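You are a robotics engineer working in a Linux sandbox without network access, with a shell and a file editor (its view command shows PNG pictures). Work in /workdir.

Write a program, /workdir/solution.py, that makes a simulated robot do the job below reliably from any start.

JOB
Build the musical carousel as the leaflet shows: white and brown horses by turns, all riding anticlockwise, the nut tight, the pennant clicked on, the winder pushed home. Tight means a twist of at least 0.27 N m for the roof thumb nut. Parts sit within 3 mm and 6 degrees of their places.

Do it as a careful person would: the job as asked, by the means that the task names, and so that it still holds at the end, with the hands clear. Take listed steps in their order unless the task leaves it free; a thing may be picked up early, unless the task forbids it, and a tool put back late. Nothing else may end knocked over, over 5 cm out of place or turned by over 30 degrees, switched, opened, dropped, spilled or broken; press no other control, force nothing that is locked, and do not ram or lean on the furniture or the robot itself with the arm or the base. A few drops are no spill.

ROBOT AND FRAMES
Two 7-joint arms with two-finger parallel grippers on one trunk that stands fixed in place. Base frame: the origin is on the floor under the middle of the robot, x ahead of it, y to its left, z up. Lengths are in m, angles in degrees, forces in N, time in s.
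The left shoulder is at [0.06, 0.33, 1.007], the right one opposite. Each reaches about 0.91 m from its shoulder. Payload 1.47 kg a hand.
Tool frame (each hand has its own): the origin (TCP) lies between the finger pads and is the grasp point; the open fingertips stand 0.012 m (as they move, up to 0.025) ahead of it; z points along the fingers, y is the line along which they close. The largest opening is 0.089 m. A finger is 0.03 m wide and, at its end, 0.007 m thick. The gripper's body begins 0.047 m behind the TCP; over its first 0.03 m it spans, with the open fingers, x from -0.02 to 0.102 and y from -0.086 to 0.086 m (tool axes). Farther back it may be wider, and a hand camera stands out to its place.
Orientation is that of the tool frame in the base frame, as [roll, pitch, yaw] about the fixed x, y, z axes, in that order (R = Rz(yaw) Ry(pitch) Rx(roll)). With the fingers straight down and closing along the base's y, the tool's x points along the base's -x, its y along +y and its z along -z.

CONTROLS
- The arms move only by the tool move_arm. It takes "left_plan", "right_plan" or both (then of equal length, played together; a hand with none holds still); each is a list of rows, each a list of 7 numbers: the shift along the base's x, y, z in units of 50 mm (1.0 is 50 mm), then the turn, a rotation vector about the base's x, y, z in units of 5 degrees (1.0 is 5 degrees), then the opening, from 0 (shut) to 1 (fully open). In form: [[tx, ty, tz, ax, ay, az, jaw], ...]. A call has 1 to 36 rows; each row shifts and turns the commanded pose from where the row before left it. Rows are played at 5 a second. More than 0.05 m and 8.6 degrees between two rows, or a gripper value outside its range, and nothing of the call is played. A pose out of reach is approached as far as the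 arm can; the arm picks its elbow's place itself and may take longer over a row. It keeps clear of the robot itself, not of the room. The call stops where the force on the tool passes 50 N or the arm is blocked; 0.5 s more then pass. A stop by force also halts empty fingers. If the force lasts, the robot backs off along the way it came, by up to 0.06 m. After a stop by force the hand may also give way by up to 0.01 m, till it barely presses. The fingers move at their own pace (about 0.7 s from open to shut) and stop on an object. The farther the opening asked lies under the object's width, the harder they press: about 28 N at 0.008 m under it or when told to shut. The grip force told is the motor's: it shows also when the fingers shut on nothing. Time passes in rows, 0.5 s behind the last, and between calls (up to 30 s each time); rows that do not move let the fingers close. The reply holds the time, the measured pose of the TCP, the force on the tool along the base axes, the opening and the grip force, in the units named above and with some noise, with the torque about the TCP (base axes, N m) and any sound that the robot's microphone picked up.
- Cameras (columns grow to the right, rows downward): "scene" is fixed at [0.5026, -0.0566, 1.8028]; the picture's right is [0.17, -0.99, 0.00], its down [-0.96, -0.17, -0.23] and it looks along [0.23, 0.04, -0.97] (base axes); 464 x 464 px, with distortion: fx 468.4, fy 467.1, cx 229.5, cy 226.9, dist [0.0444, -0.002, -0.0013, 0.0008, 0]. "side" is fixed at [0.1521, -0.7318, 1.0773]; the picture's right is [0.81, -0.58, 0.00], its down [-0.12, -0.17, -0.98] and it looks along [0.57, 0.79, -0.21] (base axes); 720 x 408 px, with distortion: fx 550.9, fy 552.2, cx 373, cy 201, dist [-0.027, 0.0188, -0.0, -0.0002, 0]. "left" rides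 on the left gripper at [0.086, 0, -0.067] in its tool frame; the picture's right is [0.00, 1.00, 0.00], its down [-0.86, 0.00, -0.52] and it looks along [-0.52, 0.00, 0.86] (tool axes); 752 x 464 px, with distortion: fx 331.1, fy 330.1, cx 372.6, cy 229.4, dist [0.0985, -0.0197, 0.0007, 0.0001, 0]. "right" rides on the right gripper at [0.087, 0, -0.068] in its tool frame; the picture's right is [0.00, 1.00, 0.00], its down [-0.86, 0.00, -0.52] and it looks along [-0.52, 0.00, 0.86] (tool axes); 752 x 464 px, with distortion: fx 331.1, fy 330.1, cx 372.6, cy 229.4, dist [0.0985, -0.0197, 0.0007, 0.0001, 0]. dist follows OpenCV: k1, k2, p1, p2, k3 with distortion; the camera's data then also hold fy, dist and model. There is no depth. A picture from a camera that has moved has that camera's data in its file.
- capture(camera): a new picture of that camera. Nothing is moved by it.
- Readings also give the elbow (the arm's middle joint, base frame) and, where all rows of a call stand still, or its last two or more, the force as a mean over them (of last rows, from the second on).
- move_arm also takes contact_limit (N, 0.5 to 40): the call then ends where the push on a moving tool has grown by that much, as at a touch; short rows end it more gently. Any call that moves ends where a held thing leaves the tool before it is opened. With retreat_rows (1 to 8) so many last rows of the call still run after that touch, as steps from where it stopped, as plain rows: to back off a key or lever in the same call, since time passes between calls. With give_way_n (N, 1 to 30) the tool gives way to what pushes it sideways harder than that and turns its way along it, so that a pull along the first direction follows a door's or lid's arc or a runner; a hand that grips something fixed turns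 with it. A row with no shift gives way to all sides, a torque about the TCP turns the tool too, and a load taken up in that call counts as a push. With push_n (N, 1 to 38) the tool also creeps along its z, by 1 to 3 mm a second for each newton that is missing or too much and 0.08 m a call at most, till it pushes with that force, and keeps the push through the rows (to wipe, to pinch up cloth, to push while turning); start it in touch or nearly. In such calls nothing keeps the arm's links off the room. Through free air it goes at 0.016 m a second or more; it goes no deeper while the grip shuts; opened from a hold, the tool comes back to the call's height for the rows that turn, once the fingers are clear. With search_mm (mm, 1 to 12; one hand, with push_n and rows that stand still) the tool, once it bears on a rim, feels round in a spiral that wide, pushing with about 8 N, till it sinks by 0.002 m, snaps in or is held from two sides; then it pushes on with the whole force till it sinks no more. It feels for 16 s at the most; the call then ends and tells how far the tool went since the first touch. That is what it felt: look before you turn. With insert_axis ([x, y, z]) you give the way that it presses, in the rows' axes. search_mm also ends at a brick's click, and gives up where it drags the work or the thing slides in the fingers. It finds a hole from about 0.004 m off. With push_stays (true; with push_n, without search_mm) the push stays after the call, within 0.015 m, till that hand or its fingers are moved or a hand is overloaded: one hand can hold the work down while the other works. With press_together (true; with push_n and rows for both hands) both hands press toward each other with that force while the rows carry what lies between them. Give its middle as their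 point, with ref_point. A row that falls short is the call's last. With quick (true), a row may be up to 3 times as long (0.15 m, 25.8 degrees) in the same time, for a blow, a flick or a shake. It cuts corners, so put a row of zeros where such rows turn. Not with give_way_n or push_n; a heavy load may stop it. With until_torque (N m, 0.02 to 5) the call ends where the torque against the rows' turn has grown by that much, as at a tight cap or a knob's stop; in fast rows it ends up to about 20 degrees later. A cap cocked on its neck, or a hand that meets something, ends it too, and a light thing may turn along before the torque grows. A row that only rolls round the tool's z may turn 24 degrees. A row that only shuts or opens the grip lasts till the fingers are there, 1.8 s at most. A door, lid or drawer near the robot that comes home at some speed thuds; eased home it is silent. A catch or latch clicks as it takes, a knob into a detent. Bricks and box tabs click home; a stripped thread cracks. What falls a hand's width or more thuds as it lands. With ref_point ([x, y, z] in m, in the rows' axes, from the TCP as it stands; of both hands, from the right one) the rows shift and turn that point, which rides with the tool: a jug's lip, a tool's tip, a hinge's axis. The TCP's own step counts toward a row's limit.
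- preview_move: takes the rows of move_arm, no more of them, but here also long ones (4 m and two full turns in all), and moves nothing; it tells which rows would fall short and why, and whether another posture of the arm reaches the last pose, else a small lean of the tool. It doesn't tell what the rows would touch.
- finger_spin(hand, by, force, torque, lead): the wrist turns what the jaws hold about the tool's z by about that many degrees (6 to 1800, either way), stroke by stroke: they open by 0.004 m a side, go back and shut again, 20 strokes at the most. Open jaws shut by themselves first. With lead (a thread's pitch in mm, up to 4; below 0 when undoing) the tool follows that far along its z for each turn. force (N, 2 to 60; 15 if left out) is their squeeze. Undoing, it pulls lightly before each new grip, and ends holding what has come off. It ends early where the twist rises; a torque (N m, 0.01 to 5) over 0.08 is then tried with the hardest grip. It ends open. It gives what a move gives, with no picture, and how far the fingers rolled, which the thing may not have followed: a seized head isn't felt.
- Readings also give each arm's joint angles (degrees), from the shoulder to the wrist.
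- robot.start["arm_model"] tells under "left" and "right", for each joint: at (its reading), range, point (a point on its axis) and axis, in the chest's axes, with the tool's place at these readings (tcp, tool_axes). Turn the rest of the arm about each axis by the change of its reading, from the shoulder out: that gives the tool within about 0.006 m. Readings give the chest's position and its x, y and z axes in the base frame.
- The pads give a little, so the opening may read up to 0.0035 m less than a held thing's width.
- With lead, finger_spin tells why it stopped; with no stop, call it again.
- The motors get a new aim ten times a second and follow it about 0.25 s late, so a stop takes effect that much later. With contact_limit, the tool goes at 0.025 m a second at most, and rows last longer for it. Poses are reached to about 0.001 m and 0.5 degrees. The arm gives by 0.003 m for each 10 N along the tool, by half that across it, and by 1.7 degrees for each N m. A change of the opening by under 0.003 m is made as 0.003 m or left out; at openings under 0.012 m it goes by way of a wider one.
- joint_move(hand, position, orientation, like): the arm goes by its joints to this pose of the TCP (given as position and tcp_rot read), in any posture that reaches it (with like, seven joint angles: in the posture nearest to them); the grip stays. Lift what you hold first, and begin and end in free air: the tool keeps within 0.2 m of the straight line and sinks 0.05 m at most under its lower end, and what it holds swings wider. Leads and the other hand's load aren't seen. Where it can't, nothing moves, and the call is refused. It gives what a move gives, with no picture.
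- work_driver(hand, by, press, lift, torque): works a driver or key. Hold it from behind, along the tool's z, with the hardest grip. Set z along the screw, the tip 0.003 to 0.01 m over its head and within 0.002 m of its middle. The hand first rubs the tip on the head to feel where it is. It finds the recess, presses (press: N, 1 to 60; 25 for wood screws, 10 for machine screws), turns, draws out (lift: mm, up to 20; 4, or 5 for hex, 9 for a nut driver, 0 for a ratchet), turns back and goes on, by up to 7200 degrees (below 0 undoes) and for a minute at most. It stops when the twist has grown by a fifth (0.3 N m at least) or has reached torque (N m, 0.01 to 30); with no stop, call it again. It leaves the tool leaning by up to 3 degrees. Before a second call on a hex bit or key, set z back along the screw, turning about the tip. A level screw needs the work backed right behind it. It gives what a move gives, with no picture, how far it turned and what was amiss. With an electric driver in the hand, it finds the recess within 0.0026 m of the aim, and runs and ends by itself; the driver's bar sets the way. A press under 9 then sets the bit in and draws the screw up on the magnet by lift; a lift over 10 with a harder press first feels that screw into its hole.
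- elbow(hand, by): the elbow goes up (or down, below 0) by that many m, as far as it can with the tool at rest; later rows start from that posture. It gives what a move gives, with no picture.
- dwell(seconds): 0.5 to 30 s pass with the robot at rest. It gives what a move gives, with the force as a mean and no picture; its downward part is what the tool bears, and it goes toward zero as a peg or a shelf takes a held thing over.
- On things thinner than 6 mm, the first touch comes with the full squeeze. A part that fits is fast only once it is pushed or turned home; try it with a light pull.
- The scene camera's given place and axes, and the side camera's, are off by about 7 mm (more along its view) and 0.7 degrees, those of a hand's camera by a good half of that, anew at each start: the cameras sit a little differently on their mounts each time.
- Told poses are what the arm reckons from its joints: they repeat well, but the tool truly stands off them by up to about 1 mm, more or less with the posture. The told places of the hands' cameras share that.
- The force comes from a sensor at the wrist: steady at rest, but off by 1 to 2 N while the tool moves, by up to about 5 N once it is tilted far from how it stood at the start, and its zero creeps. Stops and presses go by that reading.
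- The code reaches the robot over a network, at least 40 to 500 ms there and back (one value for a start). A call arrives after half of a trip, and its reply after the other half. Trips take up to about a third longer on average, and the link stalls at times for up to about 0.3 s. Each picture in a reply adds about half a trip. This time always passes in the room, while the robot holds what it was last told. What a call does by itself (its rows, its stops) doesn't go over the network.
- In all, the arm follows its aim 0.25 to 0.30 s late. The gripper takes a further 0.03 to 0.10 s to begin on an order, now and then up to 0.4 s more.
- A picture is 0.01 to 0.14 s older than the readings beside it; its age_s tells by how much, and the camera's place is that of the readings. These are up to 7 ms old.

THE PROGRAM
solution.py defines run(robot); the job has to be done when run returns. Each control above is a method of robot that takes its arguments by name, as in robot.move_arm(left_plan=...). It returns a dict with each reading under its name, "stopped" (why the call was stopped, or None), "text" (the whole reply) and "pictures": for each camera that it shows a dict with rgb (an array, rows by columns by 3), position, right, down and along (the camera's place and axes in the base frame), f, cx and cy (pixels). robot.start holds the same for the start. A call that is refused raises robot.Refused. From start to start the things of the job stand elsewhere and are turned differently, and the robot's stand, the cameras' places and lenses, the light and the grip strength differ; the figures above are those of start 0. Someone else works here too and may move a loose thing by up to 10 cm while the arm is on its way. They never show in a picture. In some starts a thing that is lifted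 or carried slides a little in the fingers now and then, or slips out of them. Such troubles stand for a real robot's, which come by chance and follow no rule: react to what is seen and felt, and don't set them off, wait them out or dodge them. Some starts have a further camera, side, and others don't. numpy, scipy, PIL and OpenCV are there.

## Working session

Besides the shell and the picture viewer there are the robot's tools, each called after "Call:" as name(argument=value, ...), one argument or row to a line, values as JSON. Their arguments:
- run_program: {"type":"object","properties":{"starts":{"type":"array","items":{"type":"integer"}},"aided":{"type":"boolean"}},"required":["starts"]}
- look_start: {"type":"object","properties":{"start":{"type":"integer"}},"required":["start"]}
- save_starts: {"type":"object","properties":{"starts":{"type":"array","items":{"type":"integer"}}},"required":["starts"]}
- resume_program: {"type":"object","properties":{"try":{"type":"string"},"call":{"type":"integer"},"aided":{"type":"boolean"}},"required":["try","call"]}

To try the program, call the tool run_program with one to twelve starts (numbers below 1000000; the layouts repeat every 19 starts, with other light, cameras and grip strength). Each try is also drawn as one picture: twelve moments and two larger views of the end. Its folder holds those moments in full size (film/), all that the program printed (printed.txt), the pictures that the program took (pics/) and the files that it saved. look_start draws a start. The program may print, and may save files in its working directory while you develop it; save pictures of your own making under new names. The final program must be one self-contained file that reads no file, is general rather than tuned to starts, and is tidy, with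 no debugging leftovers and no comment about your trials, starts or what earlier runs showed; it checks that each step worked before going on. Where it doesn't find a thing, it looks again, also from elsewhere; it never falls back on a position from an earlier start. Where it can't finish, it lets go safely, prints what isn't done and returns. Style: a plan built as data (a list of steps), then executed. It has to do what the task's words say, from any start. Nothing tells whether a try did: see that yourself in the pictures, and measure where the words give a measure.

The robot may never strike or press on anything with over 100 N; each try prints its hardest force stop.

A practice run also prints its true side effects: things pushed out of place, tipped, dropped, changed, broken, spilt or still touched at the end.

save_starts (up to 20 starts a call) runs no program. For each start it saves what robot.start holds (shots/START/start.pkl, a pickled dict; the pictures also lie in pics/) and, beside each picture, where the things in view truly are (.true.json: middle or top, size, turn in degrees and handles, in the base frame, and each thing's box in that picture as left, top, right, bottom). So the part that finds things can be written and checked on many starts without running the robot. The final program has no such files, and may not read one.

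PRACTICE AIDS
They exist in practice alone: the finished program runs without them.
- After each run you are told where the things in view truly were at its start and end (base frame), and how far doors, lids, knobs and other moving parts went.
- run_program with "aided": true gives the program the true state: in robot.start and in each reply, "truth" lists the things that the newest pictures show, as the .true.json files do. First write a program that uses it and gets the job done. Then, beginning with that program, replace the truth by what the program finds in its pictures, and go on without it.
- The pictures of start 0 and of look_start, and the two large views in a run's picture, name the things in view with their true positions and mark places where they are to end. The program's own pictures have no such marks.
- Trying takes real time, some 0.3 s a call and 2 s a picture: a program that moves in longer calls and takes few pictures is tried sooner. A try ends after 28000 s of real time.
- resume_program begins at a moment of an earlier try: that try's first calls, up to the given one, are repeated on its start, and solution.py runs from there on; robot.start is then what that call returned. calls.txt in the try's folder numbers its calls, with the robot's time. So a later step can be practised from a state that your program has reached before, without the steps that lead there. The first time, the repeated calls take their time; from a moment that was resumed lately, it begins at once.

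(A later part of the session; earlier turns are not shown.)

```bash
cd /workdir && cat src/c_vision.py
```

```text
# ---------------------------------------------------------------- seeing

# Mean and spread of log green, log red/green and log blue/green, relative to the felt's.
SHADES = {FELT: ((0, 0, 0), (0.3, 0.035, 0.035)), WOOD: ((0.3, 0.29, -0.21), (0.35, 0.05, 0.06)),
          PINK: ((-0.05, 0.57, 0.17), (0.45, 0.12, 0.05)), CREAM: ((0.6, 0.16, -0.01), (0.28, 0.05, 0.05)),
          BLUE: ((0.35, -0.12, 0.23), (0.35, 0.06, 0.05)), BRASS: ((-0.1, 0.34, -0.9), (0.5, 0.12, 0.2)),
          RED: ((-0.85, 1.05, -0.01), (0.45, 0.22, 0.08)), WHITE: ((0.45, 0.14, 0.04), (0.3, 0.04, 0.045)),
          BROWN: ((-0.4, 0.48, -0.26), (0.35, 0.09, 0.09)), NAVY: ((-0.45, -0.2, 0.55), (0.3, 0.15, 0.13)),
          STEEL: ((0.15, 0.1, 0.08), (0.4, 0.035, 0.035)), SILVER: ((0.6, 0.1, 0.09), (0.4, 0.06, 0.07)),
          HOLE: ((-1.3, 0.3, -0.4), (0.55, 0.5, 0.8))}
SHADE_TABLE = np.array([SHADES.get(colour, ((0, 0, 0), (9, 9, 9))) for colour in range(17)], np.float32)


def likeness(shades, colours):
    """From 0 to 1: how well the shades fit these colours."""
    mean, spread = SHADE_TABLE[colours, 0], SHADE_TABLE[colours, 1]
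    return 1 / (1 + ((((shades - mean) / spread) ** 2).sum(axis=-1) / 8) ** 3)


class Camera:
    """What has been learnt about a camera: how it sits on its mount, and its colour cast."""

    def __init__(self):
        self.mount = np.eye(4)
        self.felt = np.log([100.0, 110.0, 100.0])


class View:
    """A picture with the place that it was taken from."""

    def __init__(self, picture, camera, fingers=(), told=None):
        self.camera, self.fingers = camera, list(fingers)
        self.image = np.asarray(picture["rgb"], np.float32)[..., :3]
        self.focal = np.array([picture["f"], picture.get("fy", picture["f"])])
        self.middle = np.array([picture["cx"], picture["cy"]])
        self.dist = np.array(picture.get("dist", np.zeros(5)), float)
        if told is None:
            axes = np.array([picture["right"], picture["down"], picture["along"]]).T
            told = shift(*picture["position"])
            told[:3, :3] = Rotation.from_matrix(axes).as_matrix()
        self.told, self.jitter = told, np.eye(4)

    @property
    def pose(self):
        return self.told @ self.camera.mount @ self.jitter

    @property
    def eye(self):
        return self.pose[:3, 3]

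    def project(self, points):
        local = apply(inv(self.pose), points)
        depth = np.maximum(local[..., 2], 1e-4)
        x, y = np.clip(local[..., 0] / depth, -1.4, 1.4), np.clip(local[..., 1] / depth, -1.1, 1.1)
        k1, k2, p1, p2, k3 = self.dist
        rr = x * x + y * y
        scale = 1 + rr * (k1 + rr * (k2 + rr * k3))
        bent = np.stack([x * scale + 2 * p1 * x * y + p2 * (rr + 2 * x * x),
                         y * scale + p1 * (rr + 2 * y * y) + 2 * p2 * x * y], axis=-1)
        return bent * self.focal + self.middle

    def rays(self, pixels):
        flat = ((np.asarray(pixels, float) - self.middle) / self.focal).reshape(-1, 1, 2)
        straight = cv2.undistortPoints(flat, np.eye(3), self.dist)[:, 0]
        return unit(np.c_[straight, np.ones(len(straight))] @ self.pose[:3, :3].T)

    def shows(self, pixels, margin=3):
        size = np.array(self.image.shape[1::-1])
        return ((pixels >= margin) & (pixels < size - 1 - margin)).all(axis=-1)

    def shades(self, rgb):
        red, green, blue = np.moveaxis(np.log(rgb + 4) - self.camera.felt, -1, 0)
        return np.stack([green, red - green, np.maximum(blue - green, -1)], axis=-1).astype(np.float32)

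    def on_level(self, pixels, height):
        """The points at this height that the pixels show; nan where they look above it."""
        rays = self.rays(pixels)
        reach = (height - self.eye[2]) / np.where(np.abs(rays[:, 2]) < 1e-9, 1e-9, rays[:, 2])
        return self.eye + np.where(reach > 0, reach, np.nan)[:, None] * rays


def sample(image, pixels):
    """The image's values at a grid of pixel positions."""
    return cv2.remap(image, pixels.astype(np.float32), None, cv2.INTER_LINEAR,
                     borderMode=cv2.BORDER_REPLICATE)


@dataclass
class Outline:
    """Points on a body's visible edges, with the colours to be expected on both sides."""
    view: View
    body: Body
    points: np.ndarray
    normals: np.ndarray
    colours: np.ndarray
    found: np.ndarray = None
    weights: np.ndarray = None

    def misses(self):
        pixels = self.view.project(apply(self.body.pose, self.points))
        return ((self.found - pixels) * self.normals).sum(axis=1)


def outline_of(view, body, others, density=4.0):
    if not view.shows(view.project(apply(body.pose, body.surface[::5]))).any():
        return Outline(view, body, np.zeros((0, 3)), np.zeros((0, 2)), np.zeros((0, 2), int))
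    eye = apply(inv(body.pose), view.eye)
    edges = [edge for solid in body.solids
             for edge in solid.edges(eye, density * norm(eye - solid.centre) / view.focal[0])]
    points, directions = (np.concatenate(column) for column in zip(*edges))
    pixels = view.project(apply(body.pose, points))
    ahead = view.project(apply(body.pose, points + 0.1 * MM * directions)) - pixels
    normals = unit(ahead[:, ::-1] * [1, -1])
    keep = view.shows(pixels, 6)
    points, pixels, normals = points[keep], pixels[keep], normals[keep]
    if not len(points):
        return Outline(view, body, points, normals, np.zeros((0, 2), int))
    probes = pixels[:, None] + np.array([-2.0, -0.35, 0.35, 2.0])[:, None] * normals[:, None]
    scene = [body] + [b for b in others if b is not body] + view.fingers
    depth, colours, owners = (v.reshape(-1, 4) for v in cast(scene, view.eye, view.rays(probes)))
    depth = np.minimum(depth, 9.0)
    distance = norm(points - eye)
    keep = ((np.abs(depth[:, 1:3] - distance[:, None]).min(axis=1) < 0.03 * distance)
            & (depth[:, 1:3].min(axis=1) > 0.97 * distance)
            & (owners[:, 1:3] == 0).any(axis=1) & (colours != HIDDEN).all(axis=1)
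            & (colours[:, 0] == colours[:, 1]) & (colours[:, 2] == colours[:, 3])
            & ((colours[:, 1] != colours[:, 2]) | (np.ptp(depth[:, 1:3], axis=1) > 8 * MM)))
    return Outline(view, body, points[keep], normals[keep], colours[keep, 1:3])


def match_edges(outline, reach):
    """Looks for the picture's edge across each point of the outline, within so many pixels."""
    view = outline.view
    pixels = view.project(apply(outline.body.pose, outline.points))
    steps = np.arange(-reach - 3, reach + 3.1, 0.5)
    grid = pixels[:, None] + steps[:, None] * outline.normals[:, None]
    profiles = sample(view.image, grid)
    slope = 2 * norm(gaussian_filter1d(profiles, 1.2, axis=1, order=1))
    rows, inner = np.arange(len(pixels)), np.arange(6, len(steps) - 6)
    peaks = (slope[:, inner] >= slope[:, inner - 1]) & (slope[:, inner] > slope[:, inner + 1])
    quality = peaks * slope[:, inner] ** 2 / (slope[:, inner] ** 2 + 9.0 ** 2)
    shades = view.shades(gaussian_filter1d(profiles, 1.0, axis=1))
    for side, offset in enumerate((-4, 4)):
        own, other = outline.colours[:, side, None], outline.colours[:, 1 - side, None]
        telling = (own != other) & ~np.isin(other, (ANY, MIRROR, HOLE))
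        beside = shades[:, inner + offset]
        quality *= (0.3 + 0.7 * likeness(beside, own)) * (1 - 0.5 * telling * likeness(beside, other))
    choice = (quality * np.exp(-0.5 * (steps[inner] / reach) ** 2)).argmax(axis=1)
    at = inner[choice]
    before, here, after = slope[rows, at - 1], slope[rows, at], slope[rows, at + 1]
    fine = np.clip(0.5 * (after - before) / np.maximum(2 * here - before - after, 1e-6), -0.5, 0.5)
    outline.found = pixels + (steps[at] + 0.5 * fine)[:, None] * outline.normals
    outline.weights = quality[rows, choice]


class Free:
    """Lets a fit change a pose: a body's, a camera's mount or a view's jitter.

    The spreads (mm and degrees) say how far it may well be off, along and about the
    axes of `about`, a frame given relative to the pose.
    """

    def __init__(self, thing, shifts, turns, about=np.eye(4)):
        self.thing, self.about = thing, about
        self.field = {Camera: "mount", View: "jitter"}.get(type(thing), "local")
        self.spread = np.r_[np.ones(3) * shifts * MM, np.radians(np.ones(3) * turns)]
        self.first, self.change = getattr(thing, self.field), np.zeros(6)

    def move(self, step):
        self.change += step
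        change = self.change * self.spread
        motion = shift(*change[:3]) @ turn(*np.degrees(change[3:]))
        setattr(self.thing, self.field, self.first @ self.about @ motion @ inv(self.about))

    def effect(self, outline, places, gradient):
        """How the outline's points move across their edges for each unit of change."""
        if outline.body.rides_on(self.thing):
            frame, sign = self.thing.pose @ self.about, 1
        elif self.thing is outline.view or self.thing is outline.view.camera:
            frame, sign = outline.view.pose @ self.about, -1
        else:
            return np.zeros((len(places), 6))
        axes = frame[:3, :3] @ turn(*np.degrees(-self.change[3:] * self.spread[3:]))[:3, :3]
        moment = np.cross(places - frame[:3, 3], gradient)
        return sign * np.c_[gradient @ axes, moment @ axes] * self.spread


def fit(views, bodies, frees, others=(), reaches=(8, 5, 3, 2), density=4.0):
    """Moves the free poses till the bodies' outlines lie on the pictures' edges."""
    outlines = []
    for reach in reaches:
        outlines = [outline_of(view, body, [*bodies, *others], density)
                    for view in views for body in bodies]
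        outlines = [outline for outline in outlines if len(outline.points)]
        for outline in outlines:
            match_edges(outline, reach)
        for tolerance in (0.7 * reach, 0.4 * reach, 0.25 * reach):
            matrix = np.eye(6 * len(frees))
            pull = -np.concatenate([free.change for free in frees])
            for outline in outlines:
                places = apply(outline.body.pose, outline.points)
                moved = outline.view.project(places[:, None] + 1e-5 * np.eye(3))
                moved -= outline.view.project(places)[:, None]
                gradient = (moved * outline.normals[:, None]).sum(axis=2) / 1e-5
                effect = np.hstack([free.effect(outline, places, gradient) for free in frees])
                misses = outline.misses()
                doubt = (0.5 ** 2 + (0.2 * MM * norm(gradient)) ** 2) * max(1, len(misses) / 25)
                weights = outline.weights / (1 + (misses / tolerance) ** 2) ** 2 / doubt
                matrix += effect.T @ (effect * weights[:, None])
                pull += effect.T @ (weights * misses)
            for free, step in zip(frees, np.linalg.solve(matrix, pull).reshape(-1, 6)):
                free.move(step)
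    return outlines


def agreement(views, body, others):
    """From 0 to 1: how much of the body's outline the pictures show where it should be."""
    marks = [np.zeros(3)]
    for view in views:
        outline = outline_of(view, body, others, 2.5)
        if len(outline.points):
            match_edges(outline, 2)
            marks.append(np.minimum(outline.weights / 0.4, 1) / (1 + (outline.misses() / 1.3) ** 4))
    return np.concatenate(marks).mean()


def best_views(views, body, count=4):
    """The views that show the body's middle from nearest."""
    middle = apply(body.pose, body.surface.mean(axis=0))
    return sorted(views, key=lambda view: norm(view.eye - middle) - view.shows(view.project(middle), 20))[:count]


def marks_of(body, lie, richness=1):
    """Points of each colour that show when the body lies so; those of the commonest colour first."""
    surface, lying = apply(lie, body.surface), [Body(body.name, body.solids, lie)]
    random, points, colours = np.random.default_rng(0), [], []
    for eye in np.array([(0, 0, 1), (1, 0, 1), (0, 1, 1), (-1, 0, 1), (0, -1, 1)]):
        rays = unit(random.uniform(surface.min(axis=0), surface.max(axis=0), (400 * richness, 3)) - eye)
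        depth, colour, _ = cast(lying, eye, rays)
        plain = ~np.isin(colour, (ANY, MIRROR, HOLE))
        points.append(eye + rays[plain] * depth[plain, None])
        colours.append(colour[plain])
    points, colours = np.concatenate(points), np.concatenate(colours)
    counts = np.sqrt(richness * np.bincount(colours)).astype(int)
    chosen = np.concatenate([random.permutation(np.flatnonzero(colours == colour))[:counts[colour]]
                             for colour in np.argsort(-counts)])
    return points[chosen], colours[chosen]


class Search:
    """Looks for a body's colours in those parts of the pictures that the known bodies leave open."""

    def __init__(self, views, known):
        self.maps = []
        for view in views:
            pixels = np.indices(view.image.shape[1::-1]).T[::4, ::4]
            free = cast(known + view.fingers, view.eye, view.rays(pixels))[2] < 0
            free = cv2.erode(free.reshape(pixels.shape[:2]).astype(np.float32), None)
            self.maps.append((view, view.shades(view.image), free))

    def support(self, points, colours):
        """From 0 to 1, for each row of points: how well the pictures show them in these colours."""
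        total, seen = 0, 0.4 * len(colours)
        for view, shades, free in self.maps:
            pixels = view.project(points)
            shown = view.shows(pixels) * sample(free, pixels / 4)
            total += (likeness(sample(shades, pixels), colours) * shown).sum(axis=1)
            seen += shown.sum(axis=1)
        return total / seen

    def scan(self, points, colours, places, yaws):
        """The best support and its yaw for each place."""
        scores = np.array([self.support(places[:, None] + apply(turn(z=yaw), points), colours) for yaw in yaws])
        return scores.max(axis=0), yaws[scores.argmax(axis=0)]

    def guesses(self, body, lie, grid, yaws, count=3):
        """The best supported poses of the body, lying so at one of a grid of places."""
        points, colours = marks_of(body, lie)
        main = points[colours == colours[0]]
        anchor = main[norm(main - main.mean(axis=0)).argmin()]
        size = np.ptp(points[:, :2], axis=0).min()
        grid = grid[::1 + int(size / 0.08), ::1 + int(size / 0.08)].reshape(-1, 3)
        rough = np.concatenate([self.support(some[:, None] + anchor * UP, colours[:1])
                                for some in np.array_split(grid, 4)])
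        places = grid[np.argsort(-rough)[:int(300 + 6000 * size)]]
        scores, turned = self.scan(points - anchor + anchor * UP, colours, places, yaws)
        for _ in range(count):
            best = scores.argmax()
            origin = places[best] - apply(turn(z=turned[best]), anchor - anchor * UP)
            scores[norm(places - places[best]) < max(size, 30 * MM)] = 0
            around = grid[np.argsort(norm(grid - origin))[:80]]
            fine, yaw = self.scan(points, colours, around, yaws)
            yield fine.max(), shift(*around[fine.argmax()]) @ turn(z=yaw[fine.argmax()]) @ lie

    def best_turned(self, body):
        """The body's pose, turned on the spot as the pictures support best."""
        place = shift(*body.pose[:3, 3])
        points, colours = marks_of(body, inv(place) @ body.pose, richness=10)
        turns = [place @ turn(z=yaw) for yaw in range(0, 360, 2)]
        best = self.support(np.array([apply(turned, points) for turned in turns]), colours).argmax()
        return turns[best] @ inv(place) @ body.pose


def felt_patches(view):
    """The poses of patches of one colour that have the felt's size."""
    cell = 4 * MM
    y, x = np.meshgrid(np.arange(-0.9, 0.9, cell), np.arange(0, 1.3, cell))
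    pixels = view.project(np.stack([x, y, np.full_like(x, FELT_HEIGHT)], axis=-1))
    tints = view.shades(cv2.blur(sample(view.image, pixels), (2, 2)))[..., 1:]
    left = view.shows(pixels)
    for _ in range(8):
        values, counts = np.unique((tints[left] / 0.03).round(), axis=0, return_counts=True)
        alike = view.shows(pixels) & (norm(tints - 0.03 * values[counts.argmax()]) < 0.09)
        left &= ~alike
        solid = cv2.morphologyEx(alike.astype(np.uint8), cv2.MORPH_OPEN, np.ones((3, 3)))
        labels = cv2.connectedComponents(solid)[1]
        if labels.any():
            patch = np.argwhere(labels == np.bincount(labels[labels > 0]).argmax())
            (row, column), sides, angle = cv2.minAreaRect(patch.astype(np.float32))
            if np.allclose(np.sort(sides) * cell, np.sort(FELT_SIZE), atol=0.035):
                yaw = wrap(angle + 90 * (sides[0] < sides[1]) + 90, 180) - 90
                yield shift(row * cell, column * cell - 0.9, FELT_HEIGHT) @ turn(z=yaw)


def learn_felt(views, things):
    """Takes the cameras' colour cast from the felt."""
    for camera in {view.camera for view in views}:
        shown = []
        for view in (view for view in views if view.camera is camera):
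            rows, columns = np.indices(view.image.shape[:2])[:, ::6, ::6].reshape(2, -1)
            colours = cast(things + view.fingers, view.eye, view.rays(np.c_[columns, rows]))[1]
            shown.append(view.image[rows, columns][colours == FELT])
        if sum(map(len, shown)) > 50:
            camera.felt = np.log(np.median(np.concatenate(shown), axis=0) + 4)
```

```bash
cd /workdir && cat src/d_arm.py src/e_bench.py
```

```text
# ---------------------------------------------------------------- the arms

WIDEST = 89 * MM
STILL = [0] * 6
HAND_CAMERA = shift(0.0865, 0, -0.068) @ turn(z=90) @ turn(x=-31.13)


class Trouble(Exception):
    """A step didn't go as it should."""


def leaning(heading, tilt):
    """The tool turned so that its fingers point down and by `tilt` toward `heading`.

    The hand's camera looks toward `heading`, 31 degrees higher than the fingers.
    """
    return turn(z=heading) @ turn(y=180 - tilt)


def heading_of(pose):
    return yaw_of(pose @ turn(y=180))


def looking_at(point, heading, tilt, distance):
    """The tool's pose that has the point in the middle of the hand camera's picture."""
    return shift(*point) @ leaning(heading, tilt) @ shift(*-apply(HAND_CAMERA, distance * UP))


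def fingertips(opening):
    """How far the fingertips stand ahead of the TCP: the fingers swing on 55 mm links."""
    return np.sqrt(0.055 ** 2 - (0.0355 - (WIDEST - opening) / 2) ** 2) - 0.030


def slabs(*levels):
    return Block([(x, y, z) for xs, ys, z in levels for x in xs for y in ys], HIDDEN)


@lru_cache(maxsize=None)
def gripper_solids(opening_mm):
    """The fingers, their links, the body with the box on its back, the camera and its stalk."""
    half, tip = opening_mm / 2, fingertips(opening_mm * MM) / MM
    solids = []
    for s in (-1, 1):
        solids += [slabs(((-15, 15), (s * half, s * (half + 7.5)), tip),
                         ((-15, 15), (s * half, s * (half + 16)), tip - 40)),
                   slabs(((-16, 16), (s * half, s * (half + 20)), tip - 38),
                         ((-16, 16), (s * 14, s * (60 + 0.6 * half)), -42),
                         ((-16, 16), (s * 14, s * (60 + 0.6 * half)), -70))]
    return solids + [slabs(((-20, 29), (-53, 53), -47), ((-38, 38), (-48, 48), -155)),
                     slabs(((-40, 40), (-52, 40), -155), ((-40, 40), (-52, 40), -230)),
                     box((-58, -30), (-35, 35), (-122, -84), HIDDEN),
                     upright([(71, -86), (98, -69), (109, -90), (83, -107)], (-14, 14), HIDDEN),
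                     upright([(34, -131), (34, -119), (76, -93), (82, -101)], (-6, 6), HIDDEN)]


def headroom(pose, opening):
    """How far the gripper stays above the felt."""
    return min(apply(pose, solid.corners)[:, 2].min() for solid in gripper_solids(round(opening / MM))) - FELT_HEIGHT


def envelope(part):
    directions = unit(np.array(np.meshgrid(*[np.arange(-2, 3)] * 3)).reshape(3, -1).T)
    return Block(part.surface[np.unique((part.surface @ directions.T).argmax(axis=0))] / MM, ANY, part.local)


def strain(joints):
    """From 0 to 1 as the elbow or the wrist nears the end of its easy range."""
    return np.abs((joints[3:] - [98, 0, 86, 0]) / [62, 120, 64, 165]).max()


class Chain:
    """An arm's joints, to tell which poses it reaches at ease with the elbow up."""

    def __init__(self, start, side):
        model = start["arm_model"][side]
        chest = shift(*start["chest position"])
        chest[:3, :3] = np.array(start["chest axes"]).T
        self.at = np.array(model["at"])
        self.points = apply(chest, model["point"])
        self.axes = unit(np.array(model["axis"]) @ chest[:3, :3].T)
        self.tool = chest @ shift(*model["tcp"])
        self.tool[:3, :3] = chest[:3, :3] @ np.array(model["tool_axes"]).T

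    def forward(self, joints):
        turns = Rotation.from_rotvec(self.axes * np.radians(joints - self.at)[:, None]).as_matrix()
        pose, points, axes = np.eye(4), [], []
        for point, axis, rotation in zip(self.points, self.axes, turns):
            points.append(apply(pose, point))
            axes.append(pose[:3, :3] @ axis)
            joint = shift(*(point - rotation @ point))
            joint[:3, :3] = rotation
            pose = pose @ joint
        return pose @ self.tool, np.array(points), np.array(axes)

    def bearing(self, pose):
        """The direction from the shoulder to the wrist."""
        x, y, _ = apply(pose, -0.247 * UP) - self.points[0]
        return np.degrees(np.arctan2(y, x))

    def wound(self, pose):
        """The tool's heading, counted so that it never passes the last joint's stop."""
        return self.bearing(pose) + wrap(heading_of(pose) - self.bearing(pose) - 180)

    def posture(self, pose, seed=None):
        """Joint angles for the pose, or None where the arm would be stretched or cramped."""
        sense, bearing = np.sign(self.axes[0, 2]), self.bearing(pose)
        joints = np.array([sense * bearing, 30, 0, 85, 0, 65, sense * (bearing - self.wound(pose))]
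                          if seed is None else seed, float)
        for _ in range(20):
            now, points, axes = self.forward(joints)
            error = np.r_[pose[:3, 3] - now[:3, 3], 0.3 * np.radians(rotvec(pose @ inv(now)))]
            if norm(error) < 0.5 * MM:
                return joints if strain(joints) < 1 else None
            effect = np.r_[np.cross(axes, now[:3, 3] - points).T, 0.3 * axes.T] * [1, 1, 0, 1, 1, 1, 1]
            step = effect.T @ np.linalg.solve(effect @ effect.T + 1e-4 * np.eye(6), error)
            joints += np.degrees(step) * min(1, 0.4 / np.abs(step).max())
        return None


class Hand:
    """One arm with its gripper and camera.  `error` is how the tool was last seen off its told pose."""

    def __init__(self, robot, side):
        self.robot, self.side = robot, side
        self.chain, self.camera = Chain(robot.start, side), Camera()
        self.outward = 1 if side == "left" else -1
        self.rest = shift(0.5, 0.48 * self.outward, 1.03) @ leaning(-120 * self.outward, 0)
        self.error, self.held = np.eye(4), None
        self.take_in(robot.start)
        self.opening = self.width

    def read(self, name):
        return np.array(self.reply[f"{self.side}_{name}"], float)

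    def take_in(self, reply):
        self.reply = reply
        self.told, self.width = shift(*self.read("position")), float(self.read("width"))
        self.told[:3, :3] = Rotation.from_euler("xyz", self.read("tcp_rot"), degrees=True).as_matrix()

    @property
    def pose(self):
        return self.error @ self.told

    @property
    def gripper(self):
        return Body("gripper", gripper_solids(round(self.width / MM)), self.pose)

    @property
    def forearm(self):
        elbow, _, wrist = self.chain.forward(self.read("joint angles"))[1][3:6]
        length, pose = norm(wrist - elbow) / MM, shift(*elbow)
        pose[:3, :3] = Rotation.align_vectors(wrist - elbow, UP)[0].as_matrix()
        profile = [(0, -60, HIDDEN), (60, -40, HIDDEN), (60, length + 40, HIDDEN), (0, length + 60)]
        return Body("forearm", [Lathe(profile)], pose, spacing=0.02)

    @property
    def load(self):
        """A block round what the hand holds, in the tool's frame."""
        return envelope(self.held) if self.held else None

    def bringing(self, pose):
        """The tool's pose that has the held part at this pose."""
        return pose @ inv(self.held.local)

    def play(self, rows, **options):
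        """Plays the rows; tells why they were cut short, or None."""
        jaw = float(np.clip(self.opening / WIDEST, 0, 1))
        for first in range(0, len(rows), 36):
            plan = [[float(value) for value in row] + [jaw] for row in rows[first:first + 36]]
            self.take_in(self.robot.move_arm(**{f"{self.side}_plan": plan}, **options))
            if self.reply["stopped"]:
                return self.reply["stopped"]
        return None

    def move(self, *goals, pace=0.045, spin=8.5, pause=0, **options):
        """Goes straight from goal to goal, in rows of `pace` m and `spin` degrees at most."""
        rows = []
        for start, goal in zip((self.pose, *goals), goals):
            move, twist = goal[:3, 3] - start[:3, 3], rotvec(goal @ inv(start))
            count = int(max(norm(move) / pace, norm(twist) / spin)) + 1
            rows += [[*move / count / 0.05, *twist / count / 5]] * count
        return self.play(rows + [STILL] * pause, **options)

    def settle(self, goal, point=(0, 0, 0)):
        """Goes to a nearby pose, with this point of the tool's frame as exactly as the arm's steps allow."""
        if np.abs(rotvec(goal @ inv(self.pose))).max() > 0.5:
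            self.move(goal, pace=0.01, pause=1)
        for gain in (1, 0.8, 0.6, 0.6):
            off = apply(goal, point) - apply(self.pose, point)
            if norm(off) < 0.6 * MM:
                break
            self.move(shift(*gain * off) @ self.pose, pace=0.01, pause=1)

    def jaws(self, opening):
        self.opening = opening
        self.play([STILL] * 2)

    def swing(self, goal):
        """Goes to a pose in free air by the joints, which also sets the elbow upright."""
        angles = Rotation.from_matrix(goal[:3, :3]).as_euler("xyz", degrees=True)
        self.take_in(self.robot.joint_move(hand=self.side, position=goal[:3, 3].tolist(),
                                           orientation=angles.tolist(),
                                           like=self.chain.posture(goal).tolist()))

    def look(self):
        picture = self.robot.capture(camera=self.side)["pictures"][self.side]
        fingers = Body("fingers", gripper_solids(round(self.width / MM))[:5], self.told)
        return View(picture, self.camera, [fingers], self.told @ HAND_CAMERA)

    def clearance(self, pose, opening, points, joints=None, load=None):
        """The least distance of the gripper, its load and the forearm from the points, up to 0.05 m."""
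        solids = gripper_solids(round(opening / MM)) + ([load] if load else [])
        local = apply(inv(pose), points[((points - apply(pose, -0.07 * UP)) ** 2).sum(axis=1) < 0.24 ** 2])
        least = 0.05
        for solid in solids:
            near = local[((local - solid.centre) ** 2).sum(axis=1) < (solid.radius + least) ** 2]
            least = min(least, solid.distance(near))
        if joints is not None:
            elbow, _, wrist = self.chain.forward(joints)[1][3:6]
            arm = np.linspace(elbow, wrist, 8)
            high = points[points[:, 2] > arm[:, 2].min() - 0.12][::3]
            least = min(least, norm(high[:, None] - arm).min(initial=1.0) - 0.07)
        return least

    def between(self, start, goal, pace=0.03):
        """Poses on the straight way, turning the way round that the wrist allows."""
        swing = self.chain.wound(goal) - self.chain.wound(start)
        lean = rotvec(inv(turn(z=swing) @ start) @ goal)
        move = goal[:3, 3] - start[:3, 3]
        count = int(np.ceil(max(norm(move) / pace, (abs(swing) + norm(lean)) / 7.9) - 1e-6))
        upright_start = shift(*-start[:3, 3]) @ start
        return [shift(*(start[:3, 3] + share * move)) @ turn(z=share * swing) @ upright_start
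                @ turn(*share * lean) for share in np.arange(1, count + 1) / max(count, 1)]

    def route(self, goal, points):
        """The shortest way to the goal over some stops in free air that keeps clear of the points, or None."""
        start, load = self.pose, self.load
        margins = [self.clearance(end, self.opening, points, self.chain.posture(end), load) - 2 * MM
                   for end in (start, goal)]

        def passable(poses):
            joints = None
            for pose in poses:
                margin = min(0.02, *[least + 0.15 * max(0, norm(pose[:3, 3] - end[:3, 3]) - 0.04)
                                     for least, end in zip(margins, (start, goal))])
                joints = self.chain.posture(pose, joints)
                if joints is None or self.clearance(pose, self.opening, points, joints, load) < margin:
                    return False
            return True

        stops = []
        for end in (start, goal):
            places = [end[:3, 3] + rise * way for rise in (0.04, 0.09, 0.15, 0.22) for way in (UP, -end[:3, 2])]
            places += product((0.54, 0.62), self.outward * np.array([-0.1, 0.05, 0.2, 0.35]), (0.9, 1.0, 1.08))
            stops += [shift(*(place - end[:3, 3])) @ end for place in places]
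        stops = [start, goal] + [stop for stop in stops if passable([stop])]
        spots = np.array([[*stop[:3, 3], self.chain.wound(stop) / 300] for stop in stops])
        lengths, legs = norm(spots[:, None] - spots) + 0.03, {}
        for _ in range(400):
            before, path = dijkstra(lengths, indices=0, return_predecessors=True)[1], [1]
            while path[0] > 0:
                path.insert(0, before[path[0]])
            if path[0] < 0:
                break
            for a, b in zip(path, path[1:]):
                if (a, b) not in legs:
                    legs[a, b] = passable(self.between(stops[a], stops[b], 0.012))
                    lengths[a, b] *= legs[a, b]
            if all(legs[leg] for leg in zip(path, path[1:])):
                return [pose for a, b in zip(path, path[1:]) for pose in self.between(stops[a], stops[b]) + [stops[b]]]
        return None

# ---------------------------------------------------------------- the workbench

# What each hand looks at first: how far out and back on the board, heading, tilt and distance.
SURVEY = [(0.2, -0.04, 90, -10, 0.26), (0.2, -0.02, 20, 5, 0.28), (0.13, -0.02, -90, 0, 0.3),
          (0.05, -0.03, -55, 25, 0.3), (0.19, -0.05, -165, -22, 0.31)]


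class Bench:
    """The two hands, and the board with the parts as far as they have been found."""

    def __init__(self, robot):
        self.robot, self.hands = robot, [Hand(robot, side) for side in ("left", "right")]
        self.overhead, self.parts = Camera(), kit()
        self.board, self.leaflet, self.stands = Body("board", BOARD), Body("leaflet", LEAFLET, spacing=0.03), []

    @property
    def things(self):
        return [body for body in (self.board, *self.stands, *self.parts.values()) if body.pose is not None]

    def other(self, hand):
        return self.hands[hand is self.hands[0]]

    # ------------------------------------------------------------ getting about

    def obstacles(self, hand, without=()):
        """Points on all that the hand has to keep clear of."""
        bodies = [body for body in (*self.things[1:], self.leaflet) if body not in (hand.held, *without)]
        if self.other(hand) not in without:
            bodies += [self.other(hand).gripper, self.other(hand).forearm]
        return np.concatenate([apply(body.pose, body.surface) for body in bodies])

    def travel(self, hand, goal):
        poses = hand.route(goal, self.obstacles(hand))
        if poses is None:
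            raise Trouble(f"the {hand.side} hand has no free way")
        if hand.move(*poses, pause=1):
            raise Trouble(f"the {hand.side} hand was stopped on its way")

    def park(self, hand):
        if norm(hand.pose[:3, 3] - hand.rest[:3, 3]) > 0.02:
            self.travel(hand, hand.rest)

    def watch(self, hand, point, across=None):
        """Brings a free hand to where its camera sees the point, best at right angles to a heading."""
        points, hiding = self.obstacles(hand), self.things + [self.other(hand).gripper]
        hand.opening, choices = WIDEST, []
        for heading, tilt, distance in product(range(0, 360, 15), (15, 30, 45), (0.2, 0.24, 0.28)):
            pose = looking_at(point, heading, tilt, distance)
            askew = 0 if across is None else np.cos(np.radians(heading - across)) ** 2
            swing = abs(hand.chain.wound(pose) - hand.chain.wound(hand.pose)) / 360
            choices.append((2 * askew + 5 * distance + abs(tilt - 30) / 100 + swing / 2, pose))
        for _, pose in sorted(choices, key=lambda choice: choice[0]):
            eye = (pose @ HAND_CAMERA)[:3, 3]
            if headroom(pose, hand.opening) < 0.03 or hand.clearance(pose, hand.opening, points) < 0.03:
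                continue
            if cast(hiding, eye, unit(point - eye)[None])[0][0] > norm(point - eye) - 0.03:
                joints = hand.chain.posture(pose)
                if joints is None or hand.clearance(pose, hand.opening, points, joints) < 0.02:
                    continue
                poses = hand.route(pose, points)
                if poses and not hand.move(*poses, pause=1):
                    return True
        return False

    # ------------------------------------------------------------ finding things

    def look(self, hand, *watched):
        """Takes a picture; learns from it where the hand truly is, and how the parts have shifted."""
        view = hand.look()
        view.fingers += [self.other(hand).gripper, self.other(hand).forearm]
        held = [each.held for each in self.hands if each.held]
        still = [thing for thing in self.things if thing not in held]
        frees = [thing.free(0.7 if thing in watched else 0.05) for thing in still if isinstance(thing, Part)]
        fit([view], still, [Free(view, 1, 0.1), *frees], held, (8, 5, 3, 2), density=6)
        hand.error = view.pose @ inv(view.told @ hand.camera.mount)
        view.fingers[0].pose = hand.pose
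        return view

    def look_down(self):
        return View(self.robot.capture(camera="scene")["pictures"]["scene"], self.overhead)

    def overviews(self):
        """Pictures of the whole table: from above, then from each hand held high."""
        yield self.look_down()
        for hand in self.hands:
            hand.swing(looking_at((0.75, 0.05 * hand.outward, FELT_HEIGHT), 180, -20, 0.52))
            view = hand.look()
            hand.swing(hand.rest)
            yield view

    def find_board(self):
        for view in self.overviews():
            for self.board.pose in list(felt_patches(view)):
                learn_felt([view], [self.board])
                fit([view], [self.board], [Free(self.board, 10, (0, 0, 3))])
                self.leaflet.pose = self.board.pose
                if agreement([view], self.board, []) > 0.5 and self.locate(self.parts["drum"], [view]):
                    return view
        raise Trouble("the board with the drum is not to be seen")

    def locate(self, part, views):
        """Searches the pictures for a loose part; tells whether it was found."""
        part.pose = None
        others, yaws = self.things, np.arange(0, max(part.period, 1), 15.0)
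        x, y = np.meshgrid(*[np.arange(-half, half, 2.5 * MM) for half in FELT_SIZE / 2 + 0.03])
        places = apply(self.board.pose, np.stack([x, y, 0 * x], axis=-1)) * [1, 1, 0] + FELT_HEIGHT * UP
        search = Search(views, others[1:] + [self.leaflet])
        guesses = [guess for lie in part.lies for guess in search.guesses(part, lie, places, yaws)]
        best, best_pose = 0.45, None
        for support, part.pose in guesses:
            if support > max(0.2, *[0.75 * guess[0] for guess in guesses]):
                showing = best_views(views, part)
                fit(showing, [part], [part.free(5)], others, (8, 5, 3), density=6)
                if part.period:
                    part.pose = search.best_turned(part)
                fit(showing, [part], [part.free(5)], others, (5, 3, 2), density=6)
                score = agreement(showing, part, others)
                if score > best:
                    best, best_pose = score, part.pose
        part.pose = best_pose
        return best_pose is not None

    def tour(self):
        """Pictures of the board from both hands, which stay well above whatever may stand on it."""
        drum = self.parts["drum"]
        x, y = np.meshgrid(*np.linspace(-FELT_SIZE / 2, FELT_SIZE / 2, 30).T)
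        unknown = np.r_[apply(self.board.pose, np.c_[x.ravel(), y.ravel(), np.full(x.size, 0.1)]),
                        apply(drum.pose, Lathe([(45, 100, ANY), (45, 215, ANY), (0, 215)]).surface(0.01))]
        views = []
        for hand in self.hands:
            for out, back, heading, tilt, distance in SURVEY:
                point = apply(self.board.pose, (-hand.outward * out, back, 0))
                point[2] = FELT_HEIGHT
                poses = hand.route(looking_at(point, hand.outward * heading, tilt, distance),
                                   np.r_[unknown, self.obstacles(hand)])
                if poses and not hand.move(*poses, pause=1):
                    views.append(hand.look())
            hand.move(*hand.route(hand.rest, unknown))
        return views

    def calibrate(self, views, reaches):
        """Fits the cameras' mounts together with all that has been found."""
        found = [part for part in self.parts.values() if part.pose is not None]
        frees = [Free(hand.camera, 6, 0.6) for hand in self.hands] + [Free(self.overhead, 20, 1.5)]
        frees += [Free(self.board, (6, 6, 1), (0, 0, 1))] + [part.free(5) for part in found]
        fit(views, [self.board, *found], frees, self.stands, reaches, density=7)
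        learn_felt(views, self.things)

    def survey(self):
        for hand in self.hands:
            hand.swing(hand.rest)
        overview, views = self.find_board(), self.tour()
        learn_felt(views, self.things)
        drum = self.parts["drum"]
        rough = drum.pose[:3, 3]
        nearest_first = sorted(views, key=lambda view: -unit(rough - view.eye) @ view.pose[:3, 2])
        if not any(self.locate(drum, [view]) for view in nearest_first):
            raise Trouble("the hands' cameras don't show the drum")
        correction = shift(*(drum.pose[:3, 3] - rough)[:2], FELT_HEIGHT - self.board.pose[2, 3])
        self.board.pose = self.leaflet.pose = correction @ self.board.pose
        if overview.camera is self.overhead:
            self.overhead.mount = inv(overview.told) @ correction @ overview.told
        self.calibrate(views + [overview], (16, 11, 7, 4))
        for part in self.parts.values():
            if self.locate(part, views) and part.stand:
                place = shift(*part.pose[:2, 3], self.board.pose[2, 3]) @ turn(z=yaw_of(part.pose))
                self.stands.append(Body("stand", part.stand, place))
        self.calibrate(views + [overview], (4, 2))
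```

```bash
cd /workdir && cat src/f_grip.py src/g_steps.py src/y_plan.py; cat exp/m4.py exp/m5.py exp/m6.py
```

```text
# ---------------------------------------------------------------- choosing a grip

ALL_ROUND = range(0, 360, 10)
BACK_OFF = shift(z=-0.06)


@dataclass
class Grip:
    """The tool's pose in the part's frame, the part's width there, and the openings to take and leave it."""
    tool: np.ndarray
    width: float
    wide: float
    loose: float


def grips(width, corner, headings, tilts, inset=0, play=(16, 8)):
    """Grips whose lowest finger corner lies `inset` short of the point `corner`; all in mm."""
    return [Grip(shift(*np.array(corner) * MM) @ turn(z=heading) @ shift(-np.sign(tilt) * inset * MM)
                 @ leaning(0, tilt) @ shift(-np.sign(tilt) * 15 * MM, 0, -fingertips(width * MM)),
                 width * MM, (width + play[0]) * MM, (width + play[1]) * MM)
            for tilt in tilts for heading in headings]


def awkwardness(hand, stations, limit):
    """How near the arm comes to its limits and to obstacles at these (pose, opening, points)."""
    total = 0
    for pose, opening, points in stations:
        joints = hand.chain.posture(pose)
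        if joints is None or headroom(pose, opening) < 1 * MM:
            return np.inf
        total += 0.5 * strain(joints) ** 6 + 3 * MM / max(hand.clearance(pose, opening, points, joints), 1e-6)
        if total > limit:
            return np.inf
    return total


def choose_grip(bench, step, part):
    """The hand, grip and seat with which the part is best taken and set in."""
    best, choice = 8.0, None
    for hand in bench.hands:
        points = bench.obstacles(hand, without=[part, bench.other(hand)])
        for grip, seat in product(step.grips, step.seats(bench, part)):
            take, leave = part.pose @ grip.tool, seat @ grip.tool
            swing = abs(hand.chain.wound(take) - hand.chain.wound(leave))
            cost = swing / 600 + 3 * (swing > 200)
            cost += 2 * max(0, -hand.outward * part.pose[1, 3])
            cost += awkwardness(hand, [(leave, grip.loose, points), (take, grip.wide, points),
                                       (step.before(seat) @ grip.tool, grip.width, points),
                                       (leave @ BACK_OFF, grip.loose, points),
                                       (take @ BACK_OFF, grip.wide, points)], best - cost)
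            if cost < best:
                best, choice = cost, (hand, grip, seat)
    if choice is None:
        raise Trouble(f"no hand can take the {part.name} and set it in")
    return choice

# ---------------------------------------------------------------- the steps

@dataclass
class Step:
    """Sets a part into its seat, a pose in the base's frame, over the last `depth` mm against `way`."""
    part: str
    base: str
    seat: np.ndarray
    depth: float
    grips: list
    way: tuple = (0, 0, 1)

    def seats(self, bench, part):
        """The seat, turned in the ways that make no difference to the part."""
        seat = bench.parts[self.base].pose @ self.seat
        if not part.period:
            return [seat @ turn(z=yaw_of(part.pose) - yaw_of(seat) + yaw) for yaw in (0, -40, 40)]
        return [seat @ turn(z=yaw) for yaw in range(0, 360, part.period)]

    def before(self, seat, gap=6):
        """The part's pose `gap` mm short of where it begins to go in."""
        return seat @ shift(*np.array(self.way) * (self.depth + gap) * MM)


SQUEEZE = 9 * MM


def take(bench, hand, part, grip):
    """Looks at the part from near, grips it and lifts it."""
    bench.park(bench.other(hand))
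    hand.opening = max(grip.wide, 0.05)
    bench.travel(hand, part.pose @ grip.tool @ BACK_OFF)
    was = part.pose
    view = bench.look(hand, part)
    log("TAKE", part.name, fmt(inv(was) @ part.pose), "err", fmt(inv(hand.told) @ hand.pose), round(agreement([view], part, bench.things), 2))
    hand.opening = grip.wide
    hand.move(part.pose @ grip.tool @ shift(z=-0.035), pace=0.01)
    if hand.move(part.pose @ grip.tool, pace=0.005, contact_limit=5):
        raise Trouble(f"the fingers met something beside the {part.name}")
    hand.settle(part.pose @ grip.tool)
    hand.jaws(grip.width - SQUEEZE)
    off = inv(hand.pose) @ part.pose @ grip.tool
    hand.held, part.parent = part, hand
    part.local = shift(off[0, 3], 0, off[2, 3]) @ turn(y=rotvec(off)[1]) @ inv(grip.tool)
    hand.move(shift(z=0.025) @ hand.pose, pace=0.008)


def sight(bench, hand, base):
    """Finds the held part and its base in the pictures of both hands."""
    part, drum = hand.held, bench.parts["drum"]
    was, base_was = part.local, base.pose
    views = [bench.look(each, drum) for each in (hand, bench.other(hand))]
    fit(views, [part, base], [part.free(2), base.free(0.3), Free(views[1], 0.3, 0)], bench.things, (10, 6, 3, 2))
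    log("SIGHT", fmt(inv(was) @ part.local), "base", fmt(inv(base_was) @ base.pose), [round(float(agreement([v], p, bench.things)), 2) for p in (part, base) for v in views])


def line_up(bench, hand, step, seat):
    part, base, watcher = hand.held, bench.parts[step.base], bench.other(hand)
    hover = step.before(base.pose @ seat)
    bench.travel(hand, hand.bringing(hover))
    bench.watch(watcher, hover[:3, 3], heading_of(hand.pose))


def slide_in(bench, hand, step, seat):
    part, base = hand.held, bench.parts[step.base]
    for _ in range(8):
        sight(bench, hand, base)
        goal = base.pose @ seat
        way = goal[:3, :3] @ step.way
        hand.settle(hand.bringing(step.before(goal, 2.5)), part.local[:3, 3])
        stop = hand.move(shift(*-way * 0.009) @ hand.pose, pace=0.0015, contact_limit=1.5, pause=1)
        log("PECK", fmt(inv(goal) @ part.pose), bool(stop))
        if not stop:
            break
        hand.move(shift(*way * 0.007) @ hand.pose, pause=3)
    for _ in range(20):
        left = (part.pose[:3, 3] - goal[:3, 3]) @ way
        stop = hand.move(shift(*-way * (left + 3 * MM if left < 0.015 else min(left - 0.008, 0.06))) @ hand.pose, pace=0.002 if left < 0.015 else 0.005, contact_limit=2.5, pause=2)
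        log("AT", fmt(inv(goal) @ part.pose))
        if stop and left < 0.015 or left < 0:
            break


def release(bench, hand, grip, base):
    part, hand.held = hand.held, None
    part.attach(base)
    hand.jaws(grip.loose)
    hand.move(hand.pose @ BACK_OFF, pace=0.015, pause=2)

# ---------------------------------------------------------------- the plan

def on_spindle(height):
    return shift(z=height * MM), SPINDLE_TOP / MM - height


def in_socket(angle):
    """A horse's seat: seen from above, it heads anticlockwise round the platform."""
    return turn(z=angle) @ shift(SOCKET_RADIUS, 0, 4 * MM) @ turn(z=90), 12.3


BY_KNOB = grips(11.8, (0, 0, 76), ALL_ROUND, (20, 30, 40), inset=3)
PLAN = [
    Step("movement", "drum", shift(30 * MM, 0, 12 * MM), 7,
         grips(39.5, (3, 0, 11), (0, 180), (20, 25, 30, 35), play=(14, 5))),
    Step("winder", "drum", shift(72 * MM, 0, 24 * MM), 19.5,
         grips(28, (24, 0, -11), [180], [25]) + grips(28, (21.5, 0, -11), [180], [35]), way=(1, 0, 0)),
    Step("cover", "drum", *on_spindle(40), grips(23.5, (0, 0, 5.7), ALL_ROUND, [40])),
    Step("platform", "drum", *on_spindle(55), grips(23.5, (0, 0, 6.5), ALL_ROUND, [40])),
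    Step("first brown horse", "platform", *in_socket(90), BY_KNOB),
    Step("first white horse", "platform", *in_socket(180), BY_KNOB),
    Step("second white horse", "platform", *in_socket(0), BY_KNOB),
    Step("second brown horse", "platform", *in_socket(270), BY_KNOB),
    Step("column", "drum", *on_spindle(73), grips(25.5, (0, 0, 68), ALL_ROUND, (30, 35, 40), inset=1)),
    Step("roof", "drum", *on_spindle(159), grips(23.5, (0, 0, 27), ALL_ROUND, (30, 40), inset=1)),
    Step("nut", "drum", *on_spindle(199), grips(23.6, (0, 0, 2), ALL_ROUND, [-25], inset=6)),
    Step("pennant", "drum", shift(z=215 * MM), 8, grips(12.8, (0, 0, 3), (0, 180), (25, 35), inset=2)),
]
@guarded
def run(robot):
    b = Bench(begin(robot))
    for st in PLAN[8:11]:
        p = b.parts[st.part]; base = b.parts[st.base]; key = st.part.split()[-1]
        h, g, seat = choose_grip(b, st, p); local = inv(base.pose) @ seat
        take(b, h, p, g)
        line_up(b, h, st, local); checkpoint('lined')
        if key == 'nut': break
        slide_in(b, h, st, local)
        if norm((inv(base.pose @ local) @ p.pose)[:3, 3]) > 0.006: b.look(h); b.look(b.other(h)); near(p); return
        release(b, h, g, base); p.local = local
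        b.look(h); b.look(b.other(h)); near(p, base); checkpoint('placed')
    sight(b, h, base); near(p); goal = base.pose @ local
    h.settle(h.bringing(st.before(goal, 2.5)), p.local[:3, 3]); checkpoint('settled')
    h.move(shift(z=-0.014) @ h.pose, pace=0.001, contact_limit=2, pause=1)
    log("AT", fmt(inv(goal) @ p.pose)); b.look(h); b.look(b.other(h)); near(p); checkpoint('on')
@guarded
def run(robot):
    b = Bench(begin(robot))
    st = PLAN[10]; p = b.parts[st.part]; base = b.parts[st.base]; h = b.hands[0]; g = st.grips[0]
    axis = np.array([.702, -.0097, .9497]) + (h.pose[:3, 3] - h.told[:3, 3])
    def at(a): return shift(*axis) @ turn(z=a) @ g.tool
    def stroke(n, d, **k):
        p0 = h.pose
        stop = h.play([[0, 0, 0, 0, 0, -d / 5]] * n + [STILL] * 3, ref_point=(axis - p0[:3, 3]).tolist(), insert_axis=[0, 0, -1], **k)
        return stop
    for i in range(8):
        h.move(shift(z=0.003) @ h.pose, pause=1)
        h.move(*[at(a) for a in np.arange(heading_of(h.pose) % 360 + 7, 200, 8)], at(200), pause=1); h.move(at(200), pause=1)
        h.jaws(0); p0 = h.pose
        stop = stroke(12, 8, push_n=5, until_torque=0.12)
        if stop: break
        M = h.pose @ inv(p0); fixed = np.linalg.solve(np.eye(2) - M[:2, :2], (apply(M, axis) - axis)[:2]); log('fixed', fixed * 1000)
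        axis += [*0.7 * fixed, -96 / 360 * MM]
        h.jaws(g.loose)
    b.robot.dwell(seconds=0.5); b.look(h); truth('nut', 'l roof', 'l drum', 'platf'); checkpoint('snug')
    for i in range(10):
        stroke(2, 2, push_n=6)
        if i % 3 == 0: b.look(h); truth('nut', 'l roof', 'l drum', 'platf')
        if h.read('ft_torque')[2] > 0.42: break
    b.look(h); truth('nut', 'l roof', 'l drum', 'platf')
@guarded
def run(robot):
    b = Bench(begin(robot))
    st = PLAN[10]; p = b.parts[st.part]; base = b.parts[st.base]; h, o = b.hands; g = st.grips[0]
    def twist():
        F = h.read('mean force') if 'left_mean force' in h.reply else h.read('force')
        return (h.read('ft_torque') + np.cross(h.pose[:3, 3] - p.pose[:3, 3], F))[2]
    def zero():
        R = []
        for _ in range(3): h.jaws(0.034); R.append(twist())
        return np.mean(R)
    for tilt, inset, z in ((-25, 6, 1), (-40, 2, 1), (-40, 0, 6), (-60, -10, -2), (-80, -20, -1)):
        g = grips(23.6, (0, 0, z), [0], [tilt], inset=inset)[0]
        at = shift(*p.pose[:3, 3]) @ turn(z=175) @ g.tool
        h.move(shift(z=0.03) @ at, pause=1); h.move(shift(z=0.03) @ at, pause=1); b.look(h, base); at = shift(*p.pose[:3, 3]) @ turn(z=175) @ g.tool
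        if h.move(at, pace=0.01, pause=1, contact_limit=3): break
        h.settle(at); t0 = zero()
        h.jaws(0); R = []; W = []
        for i in range(14):
            h.play([[0, 0, 0, 0, 0, -3 / 5]] + [STILL] * 2, ref_point=(p.pose[:3, 3] - h.pose[:3, 3]).tolist()); R.append(twist()); W.append(h.width * 1000)
        F, G = h.read('force'), h.read('grip_force'); t1 = zero(); R = np.array(R) - np.linspace(t0, t1, 14)
        log('RES', tilt, inset, z, R, round(R[2:12].mean(), 3), F, G, np.array(W))
        h.jaws(0.04); h.move(shift(z=0.03) @ h.pose, pause=1); b.look(h, base); truth('nut', 'l drum', 'l roof')
    g = grips(23.6, (0, 0, 0), [0], [-16], inset=12)[0]
    at = shift(*p.pose[:3, 3]) @ turn(z=155) @ g.tool @ turn(z=-18)
    h.move(shift(z=0.03) @ at, pause=1); h.move(shift(z=0.03) @ at, pause=1); h.move(at, pace=0.01, pause=1); h.settle(at); h.jaws(0.032); checkpoint('spin')
    h.take_in(b.robot.finger_spin(hand='left', by=40, force=60, torque=0.5))
    b.look(h, base); truth('nut', 'l drum', 'l roof')
```

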